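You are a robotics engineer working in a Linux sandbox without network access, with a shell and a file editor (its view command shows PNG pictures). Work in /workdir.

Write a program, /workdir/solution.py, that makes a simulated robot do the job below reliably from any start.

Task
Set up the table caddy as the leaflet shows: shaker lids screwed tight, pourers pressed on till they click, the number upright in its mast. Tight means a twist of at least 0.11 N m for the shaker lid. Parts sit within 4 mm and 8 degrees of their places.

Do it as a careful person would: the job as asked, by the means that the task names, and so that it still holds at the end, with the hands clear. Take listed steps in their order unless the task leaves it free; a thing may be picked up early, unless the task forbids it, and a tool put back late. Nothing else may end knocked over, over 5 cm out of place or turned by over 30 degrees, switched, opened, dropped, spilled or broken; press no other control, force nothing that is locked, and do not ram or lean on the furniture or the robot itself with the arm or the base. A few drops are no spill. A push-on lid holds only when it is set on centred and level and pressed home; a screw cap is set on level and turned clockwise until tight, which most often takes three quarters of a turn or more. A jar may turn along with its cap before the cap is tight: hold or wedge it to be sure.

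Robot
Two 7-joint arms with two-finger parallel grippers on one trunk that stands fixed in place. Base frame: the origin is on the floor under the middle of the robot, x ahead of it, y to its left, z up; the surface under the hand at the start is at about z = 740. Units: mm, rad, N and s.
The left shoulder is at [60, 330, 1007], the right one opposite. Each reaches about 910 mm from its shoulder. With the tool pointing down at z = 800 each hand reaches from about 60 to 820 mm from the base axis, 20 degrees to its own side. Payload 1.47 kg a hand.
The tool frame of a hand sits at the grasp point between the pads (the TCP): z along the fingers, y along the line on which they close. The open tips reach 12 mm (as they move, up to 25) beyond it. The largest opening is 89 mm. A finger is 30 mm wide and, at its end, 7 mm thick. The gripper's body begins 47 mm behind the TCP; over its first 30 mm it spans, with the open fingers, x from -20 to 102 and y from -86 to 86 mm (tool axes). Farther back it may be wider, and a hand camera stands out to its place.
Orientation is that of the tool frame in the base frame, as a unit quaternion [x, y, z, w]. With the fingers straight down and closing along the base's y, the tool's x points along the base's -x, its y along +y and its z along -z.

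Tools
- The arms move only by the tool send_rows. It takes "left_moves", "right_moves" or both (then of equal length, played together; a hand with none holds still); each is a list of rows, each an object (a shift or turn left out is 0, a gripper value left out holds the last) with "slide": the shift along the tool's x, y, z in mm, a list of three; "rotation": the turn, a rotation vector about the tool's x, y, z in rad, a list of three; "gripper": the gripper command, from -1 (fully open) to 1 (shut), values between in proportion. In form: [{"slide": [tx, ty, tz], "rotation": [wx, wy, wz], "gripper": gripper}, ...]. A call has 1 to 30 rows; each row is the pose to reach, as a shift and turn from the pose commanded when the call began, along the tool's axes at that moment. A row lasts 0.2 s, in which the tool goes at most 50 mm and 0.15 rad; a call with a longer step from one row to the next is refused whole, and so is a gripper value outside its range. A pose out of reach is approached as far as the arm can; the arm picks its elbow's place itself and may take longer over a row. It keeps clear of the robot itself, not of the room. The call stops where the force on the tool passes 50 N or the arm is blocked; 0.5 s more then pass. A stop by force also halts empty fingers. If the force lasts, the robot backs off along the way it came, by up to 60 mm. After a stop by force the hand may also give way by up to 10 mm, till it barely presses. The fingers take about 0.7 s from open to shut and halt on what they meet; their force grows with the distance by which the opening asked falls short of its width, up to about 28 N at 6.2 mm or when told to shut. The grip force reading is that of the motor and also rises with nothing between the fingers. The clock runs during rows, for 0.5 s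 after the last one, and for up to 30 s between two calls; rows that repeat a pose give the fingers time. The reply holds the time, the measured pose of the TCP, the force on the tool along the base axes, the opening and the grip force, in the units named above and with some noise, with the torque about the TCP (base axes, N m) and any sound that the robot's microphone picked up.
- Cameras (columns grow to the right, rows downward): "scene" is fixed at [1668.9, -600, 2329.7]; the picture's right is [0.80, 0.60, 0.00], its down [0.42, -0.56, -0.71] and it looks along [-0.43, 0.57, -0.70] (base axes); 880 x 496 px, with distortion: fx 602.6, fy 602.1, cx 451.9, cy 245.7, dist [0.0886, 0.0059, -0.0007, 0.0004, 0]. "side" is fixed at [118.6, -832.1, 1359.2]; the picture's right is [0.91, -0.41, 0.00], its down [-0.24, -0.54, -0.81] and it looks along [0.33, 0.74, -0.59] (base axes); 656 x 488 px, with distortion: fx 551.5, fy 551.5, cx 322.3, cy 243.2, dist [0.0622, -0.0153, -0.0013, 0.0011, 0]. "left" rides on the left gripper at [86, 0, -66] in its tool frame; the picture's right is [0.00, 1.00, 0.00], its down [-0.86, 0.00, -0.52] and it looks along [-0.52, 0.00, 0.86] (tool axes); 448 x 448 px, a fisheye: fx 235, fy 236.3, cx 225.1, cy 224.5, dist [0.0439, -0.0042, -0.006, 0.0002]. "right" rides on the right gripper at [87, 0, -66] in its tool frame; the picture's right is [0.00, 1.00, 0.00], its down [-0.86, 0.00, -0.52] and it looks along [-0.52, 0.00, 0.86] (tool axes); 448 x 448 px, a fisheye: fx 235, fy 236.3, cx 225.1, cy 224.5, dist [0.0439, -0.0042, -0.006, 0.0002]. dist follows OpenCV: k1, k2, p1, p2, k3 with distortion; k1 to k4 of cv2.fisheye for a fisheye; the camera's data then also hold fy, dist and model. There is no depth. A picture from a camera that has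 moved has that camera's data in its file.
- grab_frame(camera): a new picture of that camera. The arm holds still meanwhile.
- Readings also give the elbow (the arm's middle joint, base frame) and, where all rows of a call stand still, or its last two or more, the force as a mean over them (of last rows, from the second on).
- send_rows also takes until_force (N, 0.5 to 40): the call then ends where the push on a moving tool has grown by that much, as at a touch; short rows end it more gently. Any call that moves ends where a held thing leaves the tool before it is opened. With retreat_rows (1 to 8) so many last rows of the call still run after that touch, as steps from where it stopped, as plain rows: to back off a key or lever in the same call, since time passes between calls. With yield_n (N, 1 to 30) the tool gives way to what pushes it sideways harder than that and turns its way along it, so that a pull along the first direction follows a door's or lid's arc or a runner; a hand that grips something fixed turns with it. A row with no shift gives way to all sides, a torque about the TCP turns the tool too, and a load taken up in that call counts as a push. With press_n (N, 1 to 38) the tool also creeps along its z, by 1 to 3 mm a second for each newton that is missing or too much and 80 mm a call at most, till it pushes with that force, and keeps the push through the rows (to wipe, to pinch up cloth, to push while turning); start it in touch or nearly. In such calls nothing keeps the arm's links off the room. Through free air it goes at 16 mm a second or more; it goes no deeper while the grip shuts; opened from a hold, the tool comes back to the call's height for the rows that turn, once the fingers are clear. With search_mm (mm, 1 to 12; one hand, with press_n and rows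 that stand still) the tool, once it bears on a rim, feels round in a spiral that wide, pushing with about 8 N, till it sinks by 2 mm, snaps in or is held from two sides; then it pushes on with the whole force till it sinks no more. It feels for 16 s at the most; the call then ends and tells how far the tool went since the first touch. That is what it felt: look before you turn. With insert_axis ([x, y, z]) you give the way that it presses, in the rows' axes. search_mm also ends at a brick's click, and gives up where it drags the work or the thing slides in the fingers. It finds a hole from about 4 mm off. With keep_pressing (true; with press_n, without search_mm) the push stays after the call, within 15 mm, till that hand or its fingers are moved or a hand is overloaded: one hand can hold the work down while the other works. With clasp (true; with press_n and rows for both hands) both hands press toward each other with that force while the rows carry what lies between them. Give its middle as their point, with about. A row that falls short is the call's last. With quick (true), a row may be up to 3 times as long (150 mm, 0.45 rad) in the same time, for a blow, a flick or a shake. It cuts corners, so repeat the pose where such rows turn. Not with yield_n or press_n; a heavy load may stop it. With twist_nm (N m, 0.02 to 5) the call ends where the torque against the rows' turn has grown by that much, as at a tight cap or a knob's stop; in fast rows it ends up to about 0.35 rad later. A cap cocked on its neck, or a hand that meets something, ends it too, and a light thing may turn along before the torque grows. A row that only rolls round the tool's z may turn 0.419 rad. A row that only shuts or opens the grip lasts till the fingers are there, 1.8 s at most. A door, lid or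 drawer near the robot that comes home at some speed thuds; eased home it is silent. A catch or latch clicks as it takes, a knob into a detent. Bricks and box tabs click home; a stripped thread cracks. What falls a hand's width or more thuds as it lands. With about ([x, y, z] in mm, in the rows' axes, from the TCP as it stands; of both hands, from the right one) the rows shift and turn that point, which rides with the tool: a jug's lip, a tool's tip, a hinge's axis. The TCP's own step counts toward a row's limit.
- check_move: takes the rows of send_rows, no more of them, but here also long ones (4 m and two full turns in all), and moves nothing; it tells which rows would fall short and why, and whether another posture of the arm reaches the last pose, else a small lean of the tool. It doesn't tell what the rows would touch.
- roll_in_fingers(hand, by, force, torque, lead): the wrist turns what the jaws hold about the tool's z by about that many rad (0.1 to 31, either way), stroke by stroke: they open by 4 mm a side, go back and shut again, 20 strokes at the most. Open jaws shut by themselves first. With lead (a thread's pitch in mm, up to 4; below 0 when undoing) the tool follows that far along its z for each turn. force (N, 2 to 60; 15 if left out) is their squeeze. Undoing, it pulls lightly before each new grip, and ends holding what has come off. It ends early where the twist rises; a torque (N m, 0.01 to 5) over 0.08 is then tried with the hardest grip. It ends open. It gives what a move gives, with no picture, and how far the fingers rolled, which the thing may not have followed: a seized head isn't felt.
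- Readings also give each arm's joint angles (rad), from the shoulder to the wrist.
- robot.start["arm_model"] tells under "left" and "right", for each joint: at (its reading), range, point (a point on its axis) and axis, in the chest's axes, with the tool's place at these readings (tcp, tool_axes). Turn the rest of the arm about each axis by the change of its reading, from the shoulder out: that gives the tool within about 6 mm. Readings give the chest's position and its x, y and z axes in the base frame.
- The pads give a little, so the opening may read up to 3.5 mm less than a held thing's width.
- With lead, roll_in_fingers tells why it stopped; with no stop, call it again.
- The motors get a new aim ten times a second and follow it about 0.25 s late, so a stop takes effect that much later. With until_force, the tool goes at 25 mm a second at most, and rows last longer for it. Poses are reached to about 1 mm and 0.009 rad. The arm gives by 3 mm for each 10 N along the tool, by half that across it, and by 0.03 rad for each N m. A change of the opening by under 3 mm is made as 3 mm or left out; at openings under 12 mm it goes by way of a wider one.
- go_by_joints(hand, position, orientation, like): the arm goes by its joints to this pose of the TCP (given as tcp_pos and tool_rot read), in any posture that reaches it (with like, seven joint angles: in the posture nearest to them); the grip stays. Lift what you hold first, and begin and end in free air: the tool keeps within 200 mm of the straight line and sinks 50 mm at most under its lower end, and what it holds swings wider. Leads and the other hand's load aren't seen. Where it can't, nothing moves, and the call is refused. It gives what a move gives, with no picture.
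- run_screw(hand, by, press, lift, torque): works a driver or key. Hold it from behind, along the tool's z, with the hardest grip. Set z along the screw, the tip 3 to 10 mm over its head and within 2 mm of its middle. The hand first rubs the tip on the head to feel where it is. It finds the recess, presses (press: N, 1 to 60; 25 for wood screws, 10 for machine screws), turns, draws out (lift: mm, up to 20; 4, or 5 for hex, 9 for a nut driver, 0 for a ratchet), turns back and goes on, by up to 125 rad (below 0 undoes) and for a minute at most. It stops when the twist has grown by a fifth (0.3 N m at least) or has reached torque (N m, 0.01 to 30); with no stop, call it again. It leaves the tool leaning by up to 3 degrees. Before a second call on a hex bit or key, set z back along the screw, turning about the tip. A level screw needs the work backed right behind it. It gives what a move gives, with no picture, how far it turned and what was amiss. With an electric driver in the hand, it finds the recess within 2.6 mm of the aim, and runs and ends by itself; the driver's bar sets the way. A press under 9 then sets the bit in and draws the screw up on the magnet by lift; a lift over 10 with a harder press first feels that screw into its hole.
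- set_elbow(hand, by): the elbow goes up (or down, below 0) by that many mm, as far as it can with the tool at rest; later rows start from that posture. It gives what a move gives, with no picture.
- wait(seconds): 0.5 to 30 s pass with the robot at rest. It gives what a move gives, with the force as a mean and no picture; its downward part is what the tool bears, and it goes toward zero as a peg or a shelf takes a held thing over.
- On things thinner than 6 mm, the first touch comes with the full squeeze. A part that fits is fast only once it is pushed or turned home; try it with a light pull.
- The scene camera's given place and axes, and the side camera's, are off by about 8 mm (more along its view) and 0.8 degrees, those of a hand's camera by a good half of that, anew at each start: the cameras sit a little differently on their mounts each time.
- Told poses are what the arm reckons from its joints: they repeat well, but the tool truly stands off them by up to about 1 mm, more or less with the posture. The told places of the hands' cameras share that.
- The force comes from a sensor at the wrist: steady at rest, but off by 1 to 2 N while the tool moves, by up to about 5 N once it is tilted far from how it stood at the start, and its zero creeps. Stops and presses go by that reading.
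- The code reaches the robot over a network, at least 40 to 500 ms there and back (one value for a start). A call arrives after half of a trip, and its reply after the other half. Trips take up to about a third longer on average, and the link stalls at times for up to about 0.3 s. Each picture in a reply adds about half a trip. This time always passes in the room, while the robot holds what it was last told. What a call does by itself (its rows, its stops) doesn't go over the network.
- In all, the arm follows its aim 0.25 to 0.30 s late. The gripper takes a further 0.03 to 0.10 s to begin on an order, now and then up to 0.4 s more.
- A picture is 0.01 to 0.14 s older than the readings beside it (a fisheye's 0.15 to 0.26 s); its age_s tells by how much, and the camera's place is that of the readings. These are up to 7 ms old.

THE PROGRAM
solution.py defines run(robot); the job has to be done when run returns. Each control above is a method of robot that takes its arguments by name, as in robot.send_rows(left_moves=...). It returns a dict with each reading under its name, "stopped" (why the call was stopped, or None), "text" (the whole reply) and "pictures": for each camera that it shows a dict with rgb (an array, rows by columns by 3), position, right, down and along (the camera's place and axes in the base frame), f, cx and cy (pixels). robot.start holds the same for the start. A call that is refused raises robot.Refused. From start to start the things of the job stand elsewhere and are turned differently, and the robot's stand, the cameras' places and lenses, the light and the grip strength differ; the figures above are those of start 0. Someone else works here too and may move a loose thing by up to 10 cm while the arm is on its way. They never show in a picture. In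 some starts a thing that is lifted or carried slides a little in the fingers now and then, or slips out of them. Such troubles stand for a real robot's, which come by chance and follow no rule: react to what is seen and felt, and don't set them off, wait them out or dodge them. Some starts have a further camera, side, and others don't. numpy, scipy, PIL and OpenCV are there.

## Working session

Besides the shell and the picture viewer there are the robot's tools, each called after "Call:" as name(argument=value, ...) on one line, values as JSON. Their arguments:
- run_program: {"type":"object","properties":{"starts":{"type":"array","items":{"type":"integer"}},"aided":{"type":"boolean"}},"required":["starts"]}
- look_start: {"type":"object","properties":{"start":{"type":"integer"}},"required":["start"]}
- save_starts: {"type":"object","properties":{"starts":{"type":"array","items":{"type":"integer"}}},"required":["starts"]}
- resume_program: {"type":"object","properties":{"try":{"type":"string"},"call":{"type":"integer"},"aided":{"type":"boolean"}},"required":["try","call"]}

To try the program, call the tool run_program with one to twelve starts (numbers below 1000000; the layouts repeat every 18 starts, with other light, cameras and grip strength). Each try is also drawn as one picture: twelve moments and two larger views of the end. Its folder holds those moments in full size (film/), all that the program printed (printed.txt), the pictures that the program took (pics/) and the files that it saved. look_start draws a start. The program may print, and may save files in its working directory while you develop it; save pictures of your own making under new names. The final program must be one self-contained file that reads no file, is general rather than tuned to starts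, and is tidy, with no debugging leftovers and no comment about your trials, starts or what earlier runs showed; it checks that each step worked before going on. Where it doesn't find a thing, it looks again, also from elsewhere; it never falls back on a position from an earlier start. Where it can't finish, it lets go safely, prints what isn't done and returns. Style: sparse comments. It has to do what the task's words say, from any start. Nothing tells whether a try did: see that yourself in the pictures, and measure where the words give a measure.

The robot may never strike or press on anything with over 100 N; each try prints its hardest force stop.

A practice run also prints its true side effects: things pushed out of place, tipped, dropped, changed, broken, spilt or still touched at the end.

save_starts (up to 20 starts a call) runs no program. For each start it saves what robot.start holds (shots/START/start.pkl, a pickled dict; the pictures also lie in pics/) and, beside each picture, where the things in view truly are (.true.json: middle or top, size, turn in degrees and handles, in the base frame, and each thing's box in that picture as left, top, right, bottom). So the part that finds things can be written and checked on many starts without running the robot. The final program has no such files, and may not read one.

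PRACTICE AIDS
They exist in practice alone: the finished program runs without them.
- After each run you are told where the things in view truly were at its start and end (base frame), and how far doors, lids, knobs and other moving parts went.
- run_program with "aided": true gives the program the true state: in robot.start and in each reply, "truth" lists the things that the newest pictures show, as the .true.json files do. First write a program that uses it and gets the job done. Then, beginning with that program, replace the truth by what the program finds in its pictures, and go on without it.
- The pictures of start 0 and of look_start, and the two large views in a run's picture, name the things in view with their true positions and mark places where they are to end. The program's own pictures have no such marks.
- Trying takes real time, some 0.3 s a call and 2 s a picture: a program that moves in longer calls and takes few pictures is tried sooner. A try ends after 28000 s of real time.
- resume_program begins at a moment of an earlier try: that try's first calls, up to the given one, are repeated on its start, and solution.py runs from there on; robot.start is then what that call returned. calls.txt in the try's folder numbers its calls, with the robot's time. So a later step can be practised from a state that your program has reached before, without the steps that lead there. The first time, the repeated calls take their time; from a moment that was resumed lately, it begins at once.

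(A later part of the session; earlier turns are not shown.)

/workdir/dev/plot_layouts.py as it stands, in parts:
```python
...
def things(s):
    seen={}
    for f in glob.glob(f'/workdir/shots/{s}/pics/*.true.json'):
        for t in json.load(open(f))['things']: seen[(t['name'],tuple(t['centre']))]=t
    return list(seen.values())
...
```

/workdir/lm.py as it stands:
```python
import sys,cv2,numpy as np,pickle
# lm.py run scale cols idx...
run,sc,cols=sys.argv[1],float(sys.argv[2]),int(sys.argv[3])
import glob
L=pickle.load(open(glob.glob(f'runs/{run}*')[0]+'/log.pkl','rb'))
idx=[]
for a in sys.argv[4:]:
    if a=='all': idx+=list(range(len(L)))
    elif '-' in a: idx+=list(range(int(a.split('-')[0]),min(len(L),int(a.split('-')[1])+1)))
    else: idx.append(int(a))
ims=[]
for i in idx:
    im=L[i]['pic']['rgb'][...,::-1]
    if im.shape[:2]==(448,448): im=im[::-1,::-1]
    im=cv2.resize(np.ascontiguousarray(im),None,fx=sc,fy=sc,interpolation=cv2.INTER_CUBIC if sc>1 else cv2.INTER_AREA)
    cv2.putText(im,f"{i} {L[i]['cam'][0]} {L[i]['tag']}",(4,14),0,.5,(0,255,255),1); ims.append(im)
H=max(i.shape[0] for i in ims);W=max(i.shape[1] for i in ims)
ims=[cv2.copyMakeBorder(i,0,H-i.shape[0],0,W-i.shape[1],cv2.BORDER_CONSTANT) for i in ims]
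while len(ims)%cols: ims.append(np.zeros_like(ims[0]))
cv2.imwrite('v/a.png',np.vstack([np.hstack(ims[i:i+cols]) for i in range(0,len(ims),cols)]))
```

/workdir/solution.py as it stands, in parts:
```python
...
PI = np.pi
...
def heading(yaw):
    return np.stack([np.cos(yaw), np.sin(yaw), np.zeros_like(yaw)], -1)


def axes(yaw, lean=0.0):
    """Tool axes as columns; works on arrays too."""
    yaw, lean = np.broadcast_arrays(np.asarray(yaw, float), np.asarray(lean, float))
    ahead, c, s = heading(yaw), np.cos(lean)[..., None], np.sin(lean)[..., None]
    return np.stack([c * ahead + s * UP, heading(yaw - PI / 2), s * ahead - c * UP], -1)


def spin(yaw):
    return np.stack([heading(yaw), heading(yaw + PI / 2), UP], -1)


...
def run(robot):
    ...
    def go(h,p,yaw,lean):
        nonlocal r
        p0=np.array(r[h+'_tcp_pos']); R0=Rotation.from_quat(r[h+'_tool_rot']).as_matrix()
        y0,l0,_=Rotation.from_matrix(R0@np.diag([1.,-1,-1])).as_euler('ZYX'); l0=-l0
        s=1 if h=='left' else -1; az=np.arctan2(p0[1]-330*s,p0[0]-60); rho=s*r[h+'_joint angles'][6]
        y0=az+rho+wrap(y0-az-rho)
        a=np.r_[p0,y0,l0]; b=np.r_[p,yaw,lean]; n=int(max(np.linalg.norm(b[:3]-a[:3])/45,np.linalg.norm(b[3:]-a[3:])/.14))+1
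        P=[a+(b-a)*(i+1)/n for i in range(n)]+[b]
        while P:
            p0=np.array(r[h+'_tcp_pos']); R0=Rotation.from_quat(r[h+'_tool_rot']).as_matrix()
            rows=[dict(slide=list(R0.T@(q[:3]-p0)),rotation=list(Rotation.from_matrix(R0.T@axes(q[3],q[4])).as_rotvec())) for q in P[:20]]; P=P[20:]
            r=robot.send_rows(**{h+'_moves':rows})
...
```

View /workdir/v/a.png

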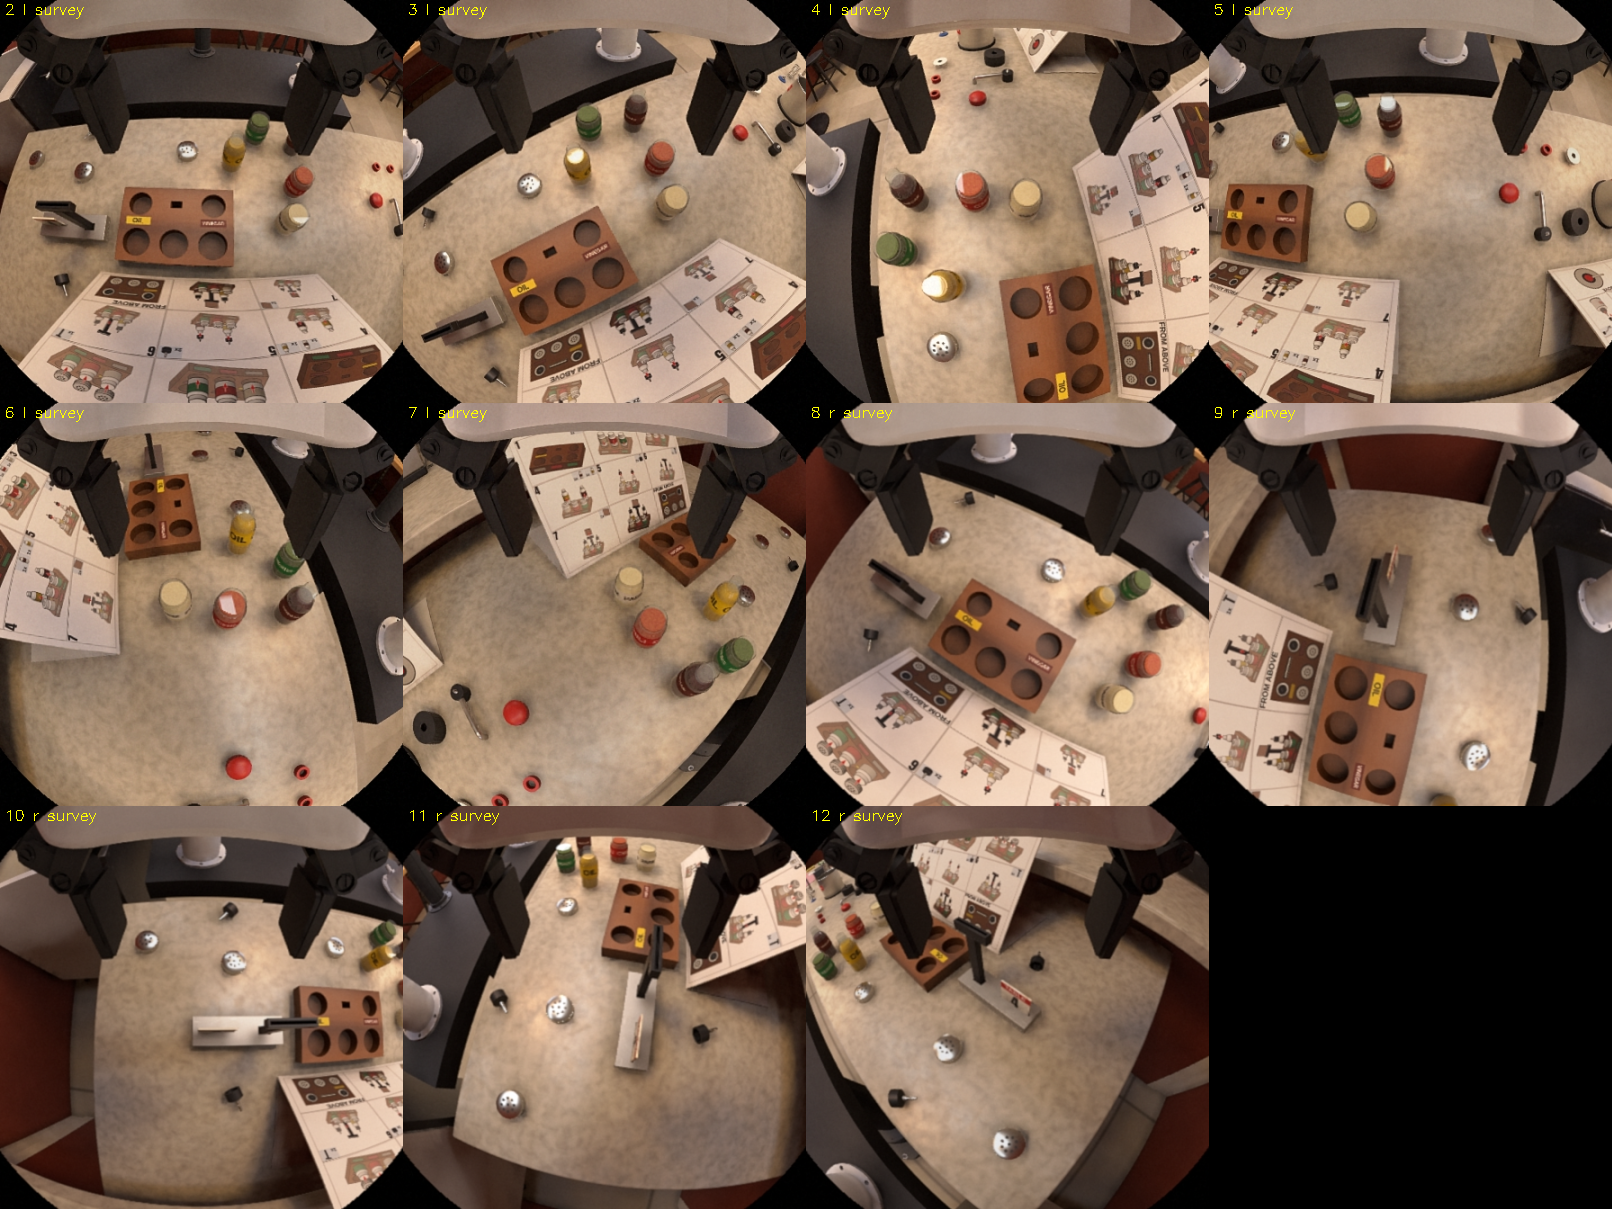

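View /workdir/v/layouts.png

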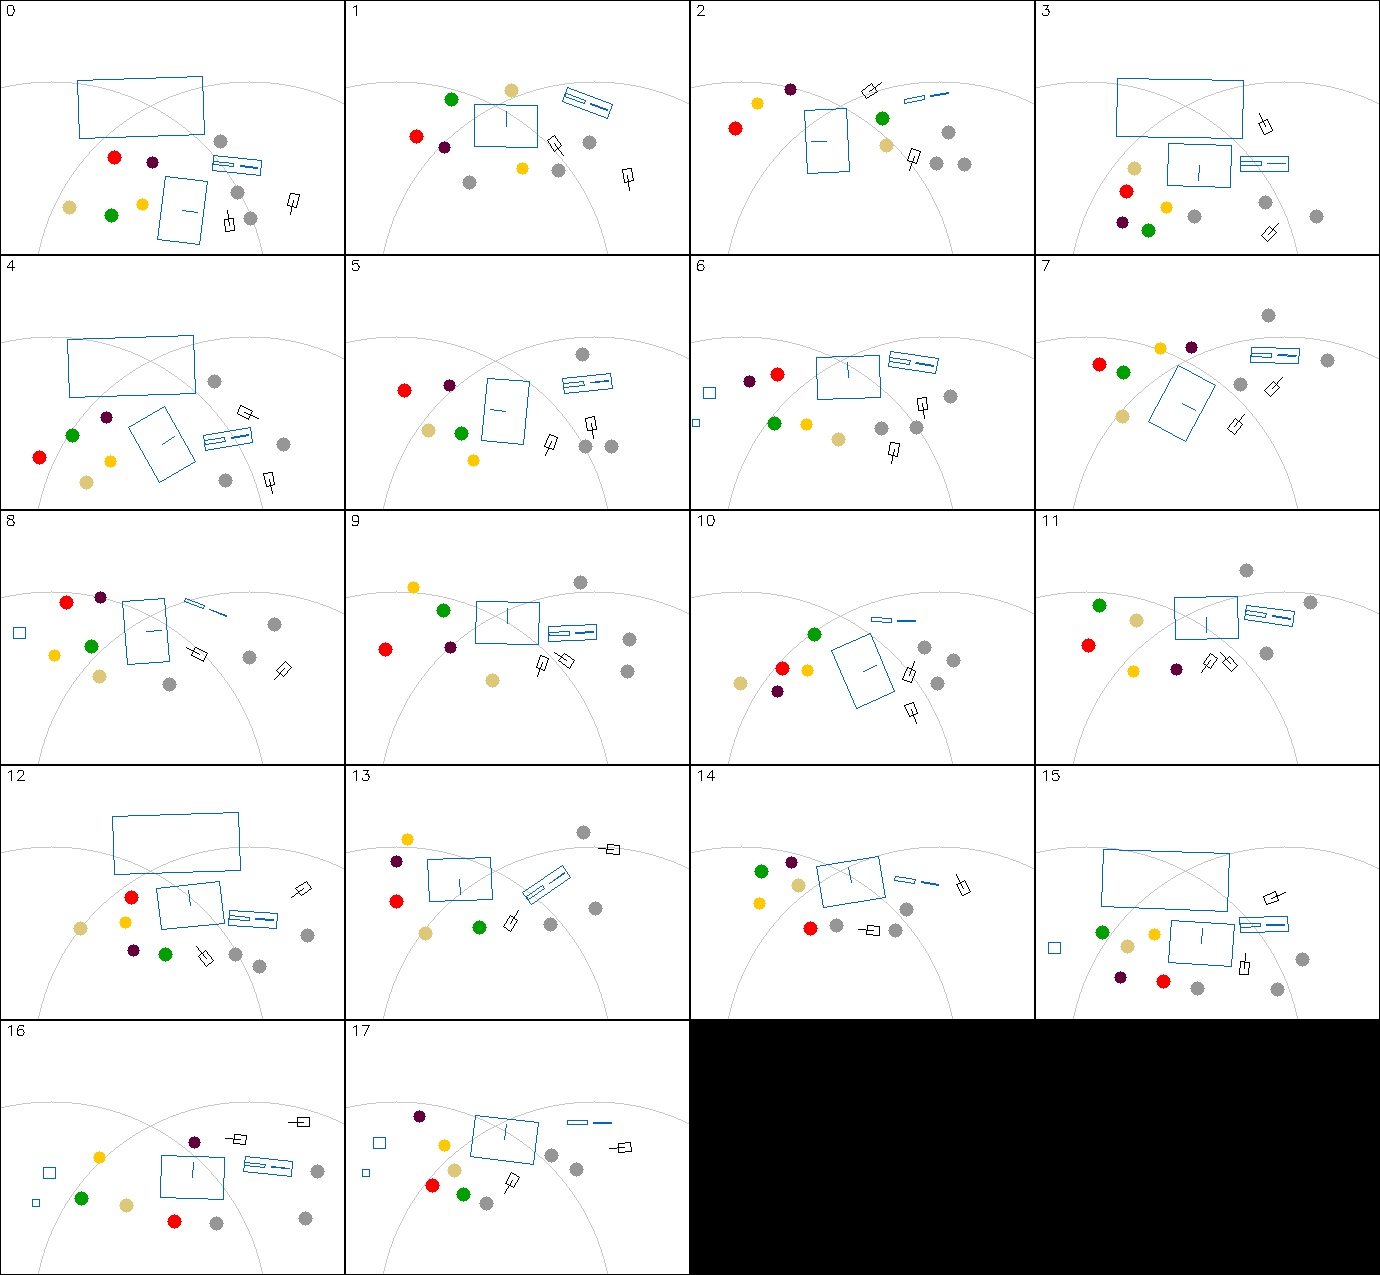

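```bash
cd /workdir/dev && cat > data.py <<'E'
import pickle,glob,numpy as np
from plot_layouts import things
np.set_printoptions(precision=2,suppress=True,linewidth=200)
STARTS=[0,1,2,3,4,5,6,7,8,9,10,29,12,13,14,15,16,17]
def load(s):
    f=glob.glob(f'/workdir/runs/019_start{s}/log.pkl')+glob.glob(f'/workdir/runs/020_start{s}/log.pkl')
    return pickle.load(open(f[0],'rb'))
def truth(L):
    seen={}
    for e in L:
        for t in e['truth'] or []: seen[(t['name'],tuple(t['centre']))]=t
    return list(seen.values())
def named(T,n): return [t for t in T if t['name']==n]
E
python3 - <<'E'
import sys; sys.path.insert(0,'/workdir/dev')
from data import *
for s in STARTS:
    L=load(s); T=truth(L); c=named(T,'table number card'); m=named(T,'number mast'); k=named(T,'table caddy')
    d=lambda t:(int(np.hypot(t['centre'][0]-60,t['centre'][1]+330)))
    print(s,len(T),'card',[(x['centre'][:2],x['yaw'],d(x)) for x in c],'mast',[d(x) for x in m],'caddy',[(x['centre'][:2],x['yaw'],d(x)) for x in k],'leaf',[(x['centre'][:2],x['yaw']) for x in named(T,'caddy leaflet')])
print([ (t['name'],t['centre']) for t in things(11) if 'card' in t['name'] or 'caddy' in t['name']])
print(set(t['name'] for s in STARTS for t in truth(load(s))))
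E
```

```text
0 18 card [([494.0, -330.0], -96.0, 434)] mast [451] caddy [([349.0, -108.0], 173.0, 364)] leaf [([692.0, 30.0], -88.0)]
1 19 card [([693.0, -346.0], -110.0, 633)] mast [664] caddy [([629.0, -37.0], -91.0, 640)] leaf [([898.0, 19.0], -90.0)]
2 19 card [([735.0, -332.0], -79.0, 675)] mast [664] caddy [([580.0, 44.0], 3.0, 640)] leaf [([904.0, 2.0], -89.0)]
3 18 card [([505.0, -305.0], -90.0, 445)] mast [458] caddy [([498.0, -48.0], 88.0, 520)] leaf [([688.0, 18.0], -91.0)]
4 18 card [([444.0, -300.0], -80.0, 385)] mast [387] caddy [([419.0, -40.0], -150.0, 461)] leaf [([678.0, 62.0], -88.0)]
5 19 card [([628.0, -348.0], -84.0, 568)] mast [563] caddy [([529.0, -35.0], -5.0, 554)] leaf [([779.0, -11.0], -90.0)]
6 19 card [([685.0, -283.0], -98.0, 626)] mast [650] caddy [([641.0, -28.0], -88.0, 654)] leaf [([853.0, 46.0], -89.0)]
7 18 card [([715.0, -340.0], -91.0, 655)] mast [660] caddy [([555.0, 10.0], 152.0, 600)] leaf [([900.0, 29.0], -90.0)]
8 19 card [([708.0, -227.0], -110.0, 656)] mast [702] caddy [([644.0, 13.0], -176.0, 677)] leaf [([905.0, 10.0], -91.0)]
9 19 card [([642.0, -299.0], -88.0, 582)] mast [589] caddy [([672.0, -42.0], -91.0, 676)] leaf [([893.0, 1.0], -85.0)]
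10 18 card [([680.0, -223.0], -92.0, 629)] mast [651] caddy [([513.0, -77.0], -157.0, 518)] leaf [([843.0, 24.0], -91.0)]
29 18 card [([692.0, -321.0], -98.0, 632)] mast [650] caddy [([691.0, -72.0], 91.0, 681)] leaf [([925.0, 112.0], -93.0)]
12 19 card [([534.0, -383.0], -94.0, 476)] mast [480] caddy [([581.0, -135.0], -84.0, 556)] leaf [([788.0, -87.0], -88.0)]
13 19 card [([672.0, -206.0], -56.0, 624)] mast [597] caddy [([669.0, 117.0], 92.0, 755)] leaf [([877.0, 23.0], -85.0)]
14 19 card [([654.0, -300.0], -99.0, 594)] mast [617] caddy [([660.0, -37.0], -81.0, 667)] leaf [([895.0, -5.0], -91.0)]
15 19 card [([517.0, -303.0], -89.0, 457)] mast [469] caddy [([455.0, -55.0], -94.0, 481)] leaf [([666.0, 65.0], -92.0)]
16 20 card [([558.0, -434.0], -96.0, 508)] mast [507] caddy [([525.0, -142.0], -92.0, 501)] leaf [([796.0, -48.0], -87.0)]
17 19 card [([708.0, -359.0], -90.0, 648)] mast [651] caddy [([651.0, -31.0], -97.0, 662)] leaf [([888.0, 0.0], -91.0)]
[('table caddy', [691.0, -72.0, 756.0]), ('table number card', [692.0, -321.0, 776.0])]
{'number holder', 'pourer', 'table caddy', 'number mast', 'chili shaker', 'portion collar', 'spout head', 'pump knob', 'shaker lid', 'table number card', 'caddy leaflet', 'guide bush', 'herb shaker', 'vinegar cruet', 'oil cruet', 'cheese shaker'}
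```

```bash
cd /workdir && python3 - <<'E'
import pickle,glob
for r in ('004','005','010','011','012','013','014','016','017'):
    L=pickle.load(open(glob.glob(f'runs/{r}*')[0]+'/log.pkl','rb'))
    print(r,' '.join(f"{i}{e['cam'][0]}:{e['tag']}/{e['state'].get(e['cam']+'_grip_width',0):.0f}" for i,e in enumerate(L)))
E
python3 lm.py 004 1.0 3 21-26
```

```text
004 0r:caddy/89 1r:caddy/89 2r:caddy/89 3r:caddy/89 4r:caddy/89 5r:caddy/89 6r:caddy/89 7r:caddy/89 8r:caddy/89 9r:caddy/89 10r:caddy/89 11r:lid/89 12r:cardback/89 13r:holder/89 14r:holder/89 15r:holder/89 16r:holder/89 17r:holder/89 18r:pourer/89 19r:pourer/89 20r:pourer/89 21r:finger/89 22r:finger/70 23r:finger/50 24r:finger/30 25r:finger/15 26r:finger/0 27l:jar/89 28l:jar/89 29l:jar/89 30l:jar/89 31l:jar/89 32l:jar/89 33l:jar/89 34l:jar/89 35l:jarside/89 36l:jarside/89 37l:jarside/89 38l:gripper/89 39l:gripper/89 40s:gripper/0 41l:gripper/89 42l:gripper/89
005 0l:caddy/89 1l:caddy/89 2l:herb/89 3l:pre/89 4l:held/48 5l:held/48 6l:over/48 7l:in/48 8l:in/48 9l:done/62 10r:lid/89 11r:held/46 12r:held/46 13r:over/46 14r:on/46
010 0l:oil/89 1l:held/41 2l:over/41 3l:in/41 4l:done/60 5r:pourer/89 6r:pre/50 7r:held/30 8r:staged/50 9r:staged/50 10r:pre/55 11r:pre/55 12r:held/42 13r:held/0 14r:held/0 15r:over/0 16r:over/0 17s:/0 18r:on/0 19s:/0
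011 0r:staged/50 1r:pre/55 2r:pre/55 3r:held/30 4r:held/30 5r:held/0 6r:over/0 7r:over/0 8s:/0 9r:on/0 10s:/0
012 0r:held/30 1r:held/30 2r:held/30 3r:held/30 4r:held/30 5r:held/30 6r:held/30 7r:held/30 8r:held/30 9r:held/30 10r:over/30 11r:over/30 12s:/0 13r:on/30 14s:/0
013 0r:on/30 1s:/0 2r:pressed/30 3r:pressed/30 4r:after/50 5s:/0
014 0r:mast/40 1r:mast/40 2r:mast/40 3r:held/12 4r:held/12 5r:held/12 6r:over/12 7s:/0 8r:over/12 9r:over/12 10s:/0
016 0r:mast/40 1r:mast/40 2r:card/30 3r:card/30 4r:held/3 5r:held/3 6r:over/3 7r:over/3 8r:/3 9r:/3 10r:/3 11r:/3 12r:/3 13r:/3 14r:/3 15r:/3 16r:/3
017 0r:/3 1r:/3 2r:/3 3r:/3 4r:/3 5r:/3 6r:/3 7r:/3 8r:/3 9r:/3
```

View /workdir/v/a.png

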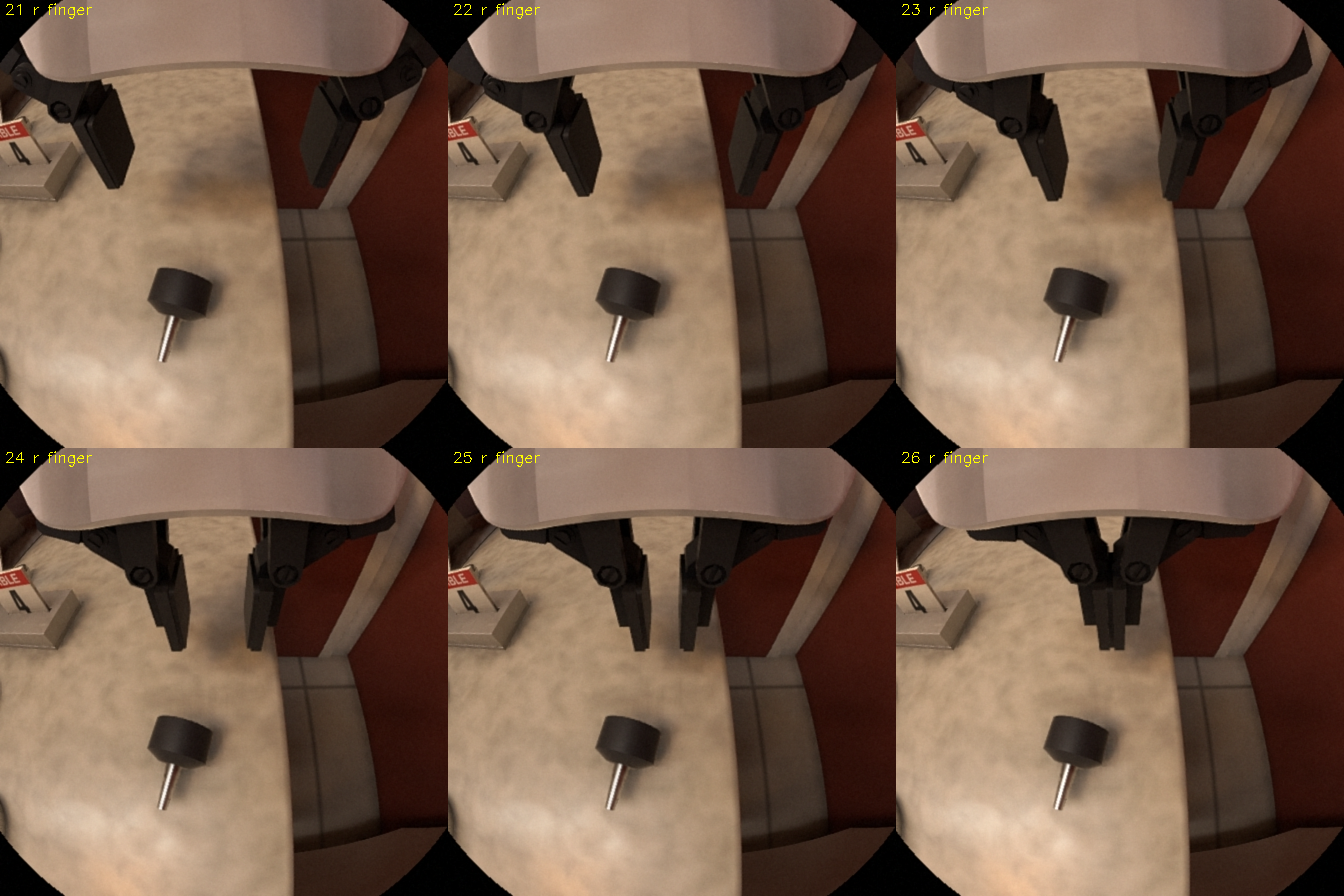

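```bash
cd /workdir && cat > src/20_view.py <<'E'


# ---------------------------------------------------------------- pictures

def fingertip(opening):
    return np.sqrt(55 ** 2 - (opening / 2 - 9) ** 2) - 30


def finger_prisms(opening):
    """Corners of the convex pieces of both fingers, in tool axes."""
    pad = [(0, 0), (7.5, 0), (7.5, -38), (0, -38)]
    back = [(7, -12), (13, -12), (22, -42), (0, -52), (0, -38)]
    link = [(0, -45), (22, -38), (42, -54), (42, -76), (-12, -76)]
    return [np.array([(x, side * (opening / 2 + y), fingertip(opening) + z) for y, z in piece for x in (-15, 15)])
            for piece in (pad, back, link) for side in (-1, 1)]


class View:
    """A picture of a hand's fisheye, with the geometry to measure in it."""

    def __init__(self, picture, tcp, tool, opening):
        self.rgb = picture['rgb'].astype(np.float32)
        self.white = np.ones(3, np.float32)
        self.tcp, self.tool = tcp, tool
        frame = np.array([picture['right'], picture['down'], picture['along']], float).T
        self.told = np.array(picture['position'], float), Rotation.from_matrix(frame).as_matrix()
        self.focal = np.array([picture['f'], picture['fy']])
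        self.centre = np.array([picture['cx'], picture['cy']])
        self.dist = np.array(picture['dist'])
        self.correct(np.zeros(6))
        self.free = np.zeros(self.rgb.shape[:2], np.uint8)
        cv2.circle(self.free, tuple(self.centre.astype(int).tolist()), 236, 1, -1)
        self.free[:3] = self.free[:, :3] = self.free[:, -3:] = self.free[352:] = 0
        for corners in finger_prisms(opening):
            hull = cv2.convexHull(self.project(tcp + corners @ tool.T).astype(np.int32))
            cv2.fillConvexPoly(self.free, hull, 0)
            cv2.polylines(self.free, [hull], True, 0, 18)

    def correct(self, mount):
        """Applies the camera's mounting error: a shift in mm and a turn in hundredths of a rad."""
        place, frame = self.told
        self.eye = place + frame @ mount[:3]
        self.frame = frame @ Rotation.from_rotvec(mount[3:] / 100).as_matrix()

    def project(self, points):
        q = (points - self.eye) @ self.frame
        off = np.hypot(q[..., 0], q[..., 1]) + 1e-9
        angle = np.minimum(np.arctan2(off, q[..., 2]), 1.45)
        bent = angle * np.polyval(np.r_[self.dist[::-1], 1], angle ** 2)
        return q[..., :2] * (bent / off)[..., None] * self.focal + self.centre

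    def read(self, pixels):
        """Colours at these pixels, with the counter as white, and whether the gripper leaves them free."""
        grid = pixels.reshape(-1, pixels.shape[-2], 2).astype(np.float32)
        colour = cv2.remap(self.rgb, grid, None, cv2.INTER_CUBIC) / self.white
        free = cv2.remap(self.free, grid, None, cv2.INTER_NEAREST) > 0
        return np.maximum(colour, 0).reshape(*pixels.shape[:-1], 3), free.reshape(pixels.shape[:-1])

    def colours(self, points):
        return self.read(self.project(points))


def ring(radius, z=0.0, centre=(0, 0), step=3.0):
    """Points and tangents of a level circle."""
    angle = np.linspace(0, 2 * PI, max(12, int(2 * PI * radius / step)), endpoint=False)
    return np.stack([np.array([*centre, z]) + radius * heading(angle), heading(angle + PI / 2)], 1)


def line(start, end, step=3.0):
    start, end = np.array(start, float), np.array(end, float)
    length = np.linalg.norm(end - start)
    count = max(2, int(length / step))
    points = start + np.outer((np.arange(count) + 0.5) / count, end - start)
    return np.stack([points, np.tile((end - start) / length, (count, 1))], 1)


def oblong(length, width, z=0.0, centre=(0, 0), step=3.0):
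    corners = [(centre[0] + a * length / 2, centre[1] + b * width / 2, z)
               for a, b in ((1, 1), (-1, 1), (-1, -1), (1, -1))]
    return np.vstack([line(a, b, step) for a, b in zip(corners, corners[1:] + corners[:1])])


def placed(edges, position, frame):
    return edges @ frame.T + np.array([position, np.zeros(3)])


class Plan:
    """The pictures laid over each other on a level plane; what lies in that plane stays sharp."""

    def __init__(self, views, z, low=(190, -700), high=(980, 520), step=2.0):
        self.z, self.step = z, step
        x, y = np.meshgrid(np.arange(low[0], high[0], step), np.arange(low[1], high[1], step))
        self.points = np.dstack([x, y, np.full_like(x, z)])
        colours, edges, weights = [], 0, []
        for view in views:
            colour, free = view.colours(self.points)
            rise = np.maximum(view.eye[2] - z, 1) / np.linalg.norm(self.points - view.eye, axis=2)
            weight = ndimage.minimum_filter(free, 5) * np.clip((rise - 0.45) / 0.35, 0, 1)
            smooth = cv2.GaussianBlur(np.log(colour + 0.15), (0, 0), 0.8)
            slope = np.gradient(smooth, axis=1) + 1j * np.gradient(smooth, axis=0)
            edges = edges + weight * (slope ** 2).sum(2) / ((np.abs(slope) ** 2).sum(2) + 0.05 ** 2)
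            colours.append(colour)
            weights.append(weight)
        self.colours, self.weights = np.array(colours), np.array(weights, np.float32)
        self.edges = edges / (self.weights.sum(0) + 0.5)

    def share(self, test):
        """For each cell, the share of the pictures in which its colour passes the test."""
        return (test(self.colours) * self.weights).sum(0) / (self.weights.sum(0) + 0.3)

    def stamp(self, points, values):
        size = int(np.abs(points[:, :2]).max() / self.step) + 2
        cells = np.round(points[:, :2] / self.step).astype(int) + size
        kernel = np.zeros((2 * size + 1, 2 * size + 1), np.float32)
        np.add.at(kernel, (cells[:, 1], cells[:, 0]), values / len(points))
        return kernel

    def mean(self, layer, points, values=1.0):
        return cv2.filter2D(layer.astype(np.float32), -1, self.stamp(points, values), borderType=cv2.BORDER_CONSTANT)

    def match(self, edges):
        """How well the edges in the plane follow this outline, for each place of it."""
        way = -(edges[:, 1, 0] + 1j * edges[:, 1, 1]) ** 2
        return self.mean(self.edges.real, edges[:, 0], way.real) + self.mean(self.edges.imag, edges[:, 0], way.imag)

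    def peaks(self, score, count, apart):
        score = score.copy()
        for _ in range(count):
            cell = np.unravel_index(np.argmax(score), score.shape)
            yield cell, score[cell]
            score[np.linalg.norm(self.points - self.points[cell], axis=2) < apart] = -np.inf
E
cat > dev/build.py <<'E'
import glob,sys
def source(extra=(),upto='99'):
    return ''.join(open(f).read() for f in sorted(glob.glob('/workdir/src/*.py')) if f.split('/')[-1][:2]<=upto)+''.join('\n'+open(f).read() for f in extra)
if __name__=='__main__':
    open('/workdir/solution.py','w').write(source(sys.argv[1:]))
E
cat > dev/h.py <<'E'
import sys,time,pickle,glob
sys.path.insert(0,'/workdir/dev')
from build import source
from data import *
open('/tmp/sol.py','w').write(source()); sys.path.insert(0,'/tmp')
from sol import *
import sol
def mkview(e):
    h=e['cam']; s=e['state']
    v=View(e['pic'],np.array(s[h+'_tcp_pos'],float),Rotation.from_quat(s[h+'_tool_rot']).as_matrix(),s[h+'_grip_width']); v.hand=h; v.tag=e['tag']; v.truth=e.get('truth')
    return v
def rload(r): return pickle.load(open(glob.glob(f'/workdir/runs/{r}*')[0]+'/log.pkl','rb'))
def whiten(vs):
    P=np.dstack([*np.meshgrid(np.arange(470,570,5.),np.arange(-480,320,5.)),np.full((160,20),740.)])
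    for h in('left','right'):
        g=[v for v in vs if v.hand==h]
        if not g: continue
        for v in g: v.white=np.ones(3,np.float32)
        w=np.median(np.vstack([c[f] for c,f in(v.colours(P) for v in g)]),0).astype(np.float32)
        for v in g: v.white=w
def mont(ims,cols,name='a',scale=1):
    ims=[np.clip(i,0,255).astype(np.uint8) for i in ims]; ims=[np.dstack([i]*3) if i.ndim==2 else i for i in ims]
    H=max(i.shape[0] for i in ims);W=max(i.shape[1] for i in ims)
    ims=[cv2.copyMakeBorder(np.ascontiguousarray(i),0,H-i.shape[0]+2,0,W-i.shape[1]+2,cv2.BORDER_CONSTANT) for i in ims]
    while len(ims)%cols: ims.append(np.zeros_like(ims[0]))
    im=np.vstack([np.hstack(ims[i:i+cols]) for i in range(0,len(ims),cols)])
    if scale!=1: im=cv2.resize(im,None,fx=scale,fy=scale,interpolation=cv2.INTER_AREA if scale<1 else cv2.INTER_CUBIC)
    cv2.imwrite(f'/workdir/v/{name}.png',im[...,::-1])
def top(a): return np.ascontiguousarray(a.swapaxes(0,1)[::-1,::-1])
def label(im,t):
    im=np.ascontiguousarray(np.clip(im,0,255).astype(np.uint8)); cv2.putText(im,str(t),(3,12),0,.45,(0,255,255),1); return im
E
cd dev && python3 - <<'E'
from h import *
L=rload('004'); ims=[]
for i in (21,23,26):
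    v=mkview(L[i]); im=v.rgb*1.3; im[v.free==0]+=[0,50,0]; ims.append(im[::-1,::-1])
mont(ims,3,'a')
ims=[]
for s in STARTS:
    L=load(s); vs=[mkview(e) for e in L]; whiten(vs); c=named(truth(L),'table caddy')[0]
    p=Plan(vs[2:3],772,(c['centre'][0]-130,c['centre'][1]-130),(c['centre'][0]+130,c['centre'][1]+130),1.5)
    col=p.colours[0]; P=np.array(c['centre'][:2]+[772.])+np.array([[[-34,0,0],[34,0,0],[0,0,0],[34,40,0],[-34,40,0],[-88,4,0]]])@spin(np.radians(c['yaw'])).T
    cc=[v.colours(P) for v in vs[2:]]; m=np.median([a[0,:5].mean(0) for a,f in cc if f.all()],0)
    print(s,vs[2].white,vs[-1].white,'wood',m,np.log(m[0]/m[1]).round(2),np.log(m[1]/m[2]).round(2))
    ims.append(label(top(col)*150,s))
mont(ims,9,'b')
E
```

```text
0 [173.99 147.86 119.49] [150.93 124.12  99.92] wood [0.84 0.62 0.53] 0.3 0.16
1 [189.56 163.04 127.99] [166.01 143.99 119.39] wood [0.75 0.57 0.49] 0.28 0.15
2 [162.23 141.04 114.83] [167.37 142.37 116.61] wood [0.82 0.61 0.54] 0.28 0.12
3 [141.81 108.39  81.32] [131.88  99.28  76.71] wood [1.   0.83 0.76] 0.19 0.08
4 [135.67 114.34  91.34] [142.21 122.55 102.3 ] wood [0.94 0.71 0.6 ] 0.28 0.17
5 [160.99 141.98 121.63] [137.46 113.97  96.85] wood [0.85 0.62 0.52] 0.31 0.18
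6 [170.4  148.96 119.95] [157.7  136.83 109.02] wood [0.73 0.51 0.43] 0.36 0.19
7 [177.7  155.05 123.77] [154.77 135.44 105.75] wood [0.83 0.63 0.55] 0.28 0.14
8 [222.35 196.67 171.35] [215.16 186.52 154.12] wood [0.77 0.59 0.53] 0.27 0.11
9 [195.75 167.63 140.57] [195.67 162.57 137.49] wood [0.69 0.47 0.39] 0.37 0.2
10 [175.33 147.36 119.49] [180.07 149.29 124.07] wood [0.9  0.7  0.55] 0.25 0.25
29 [192.6  170.87 143.11] [182.67 156.62 131.41] wood [0.74 0.53 0.45] 0.33 0.17
12 [175.18 145.36 113.18] [160.7  129.37 101.06] wood [0.87 0.61 0.49] 0.35 0.23
13 [187.37 162.07 141.27] [176.42 155.39 136.5 ] wood [0.74 0.51 0.44] 0.37 0.15
14 [183.34 150.81 118.98] [177.27 152.01 122.34] wood [0.69 0.48 0.4 ] 0.36 0.17
15 [151.21 121.64  93.71] [136.8  104.12  82.23] wood [0.91 0.74 0.68] 0.21 0.09
16 [163.14 138.23 110.67] [138.59 109.8   87.22] wood [0.82 0.62 0.53] 0.28 0.16
17 [214.86 140.85  98.15] [192.9  170.1  140.93] wood [0.76 0.55 0.48] 0.33 0.14
```

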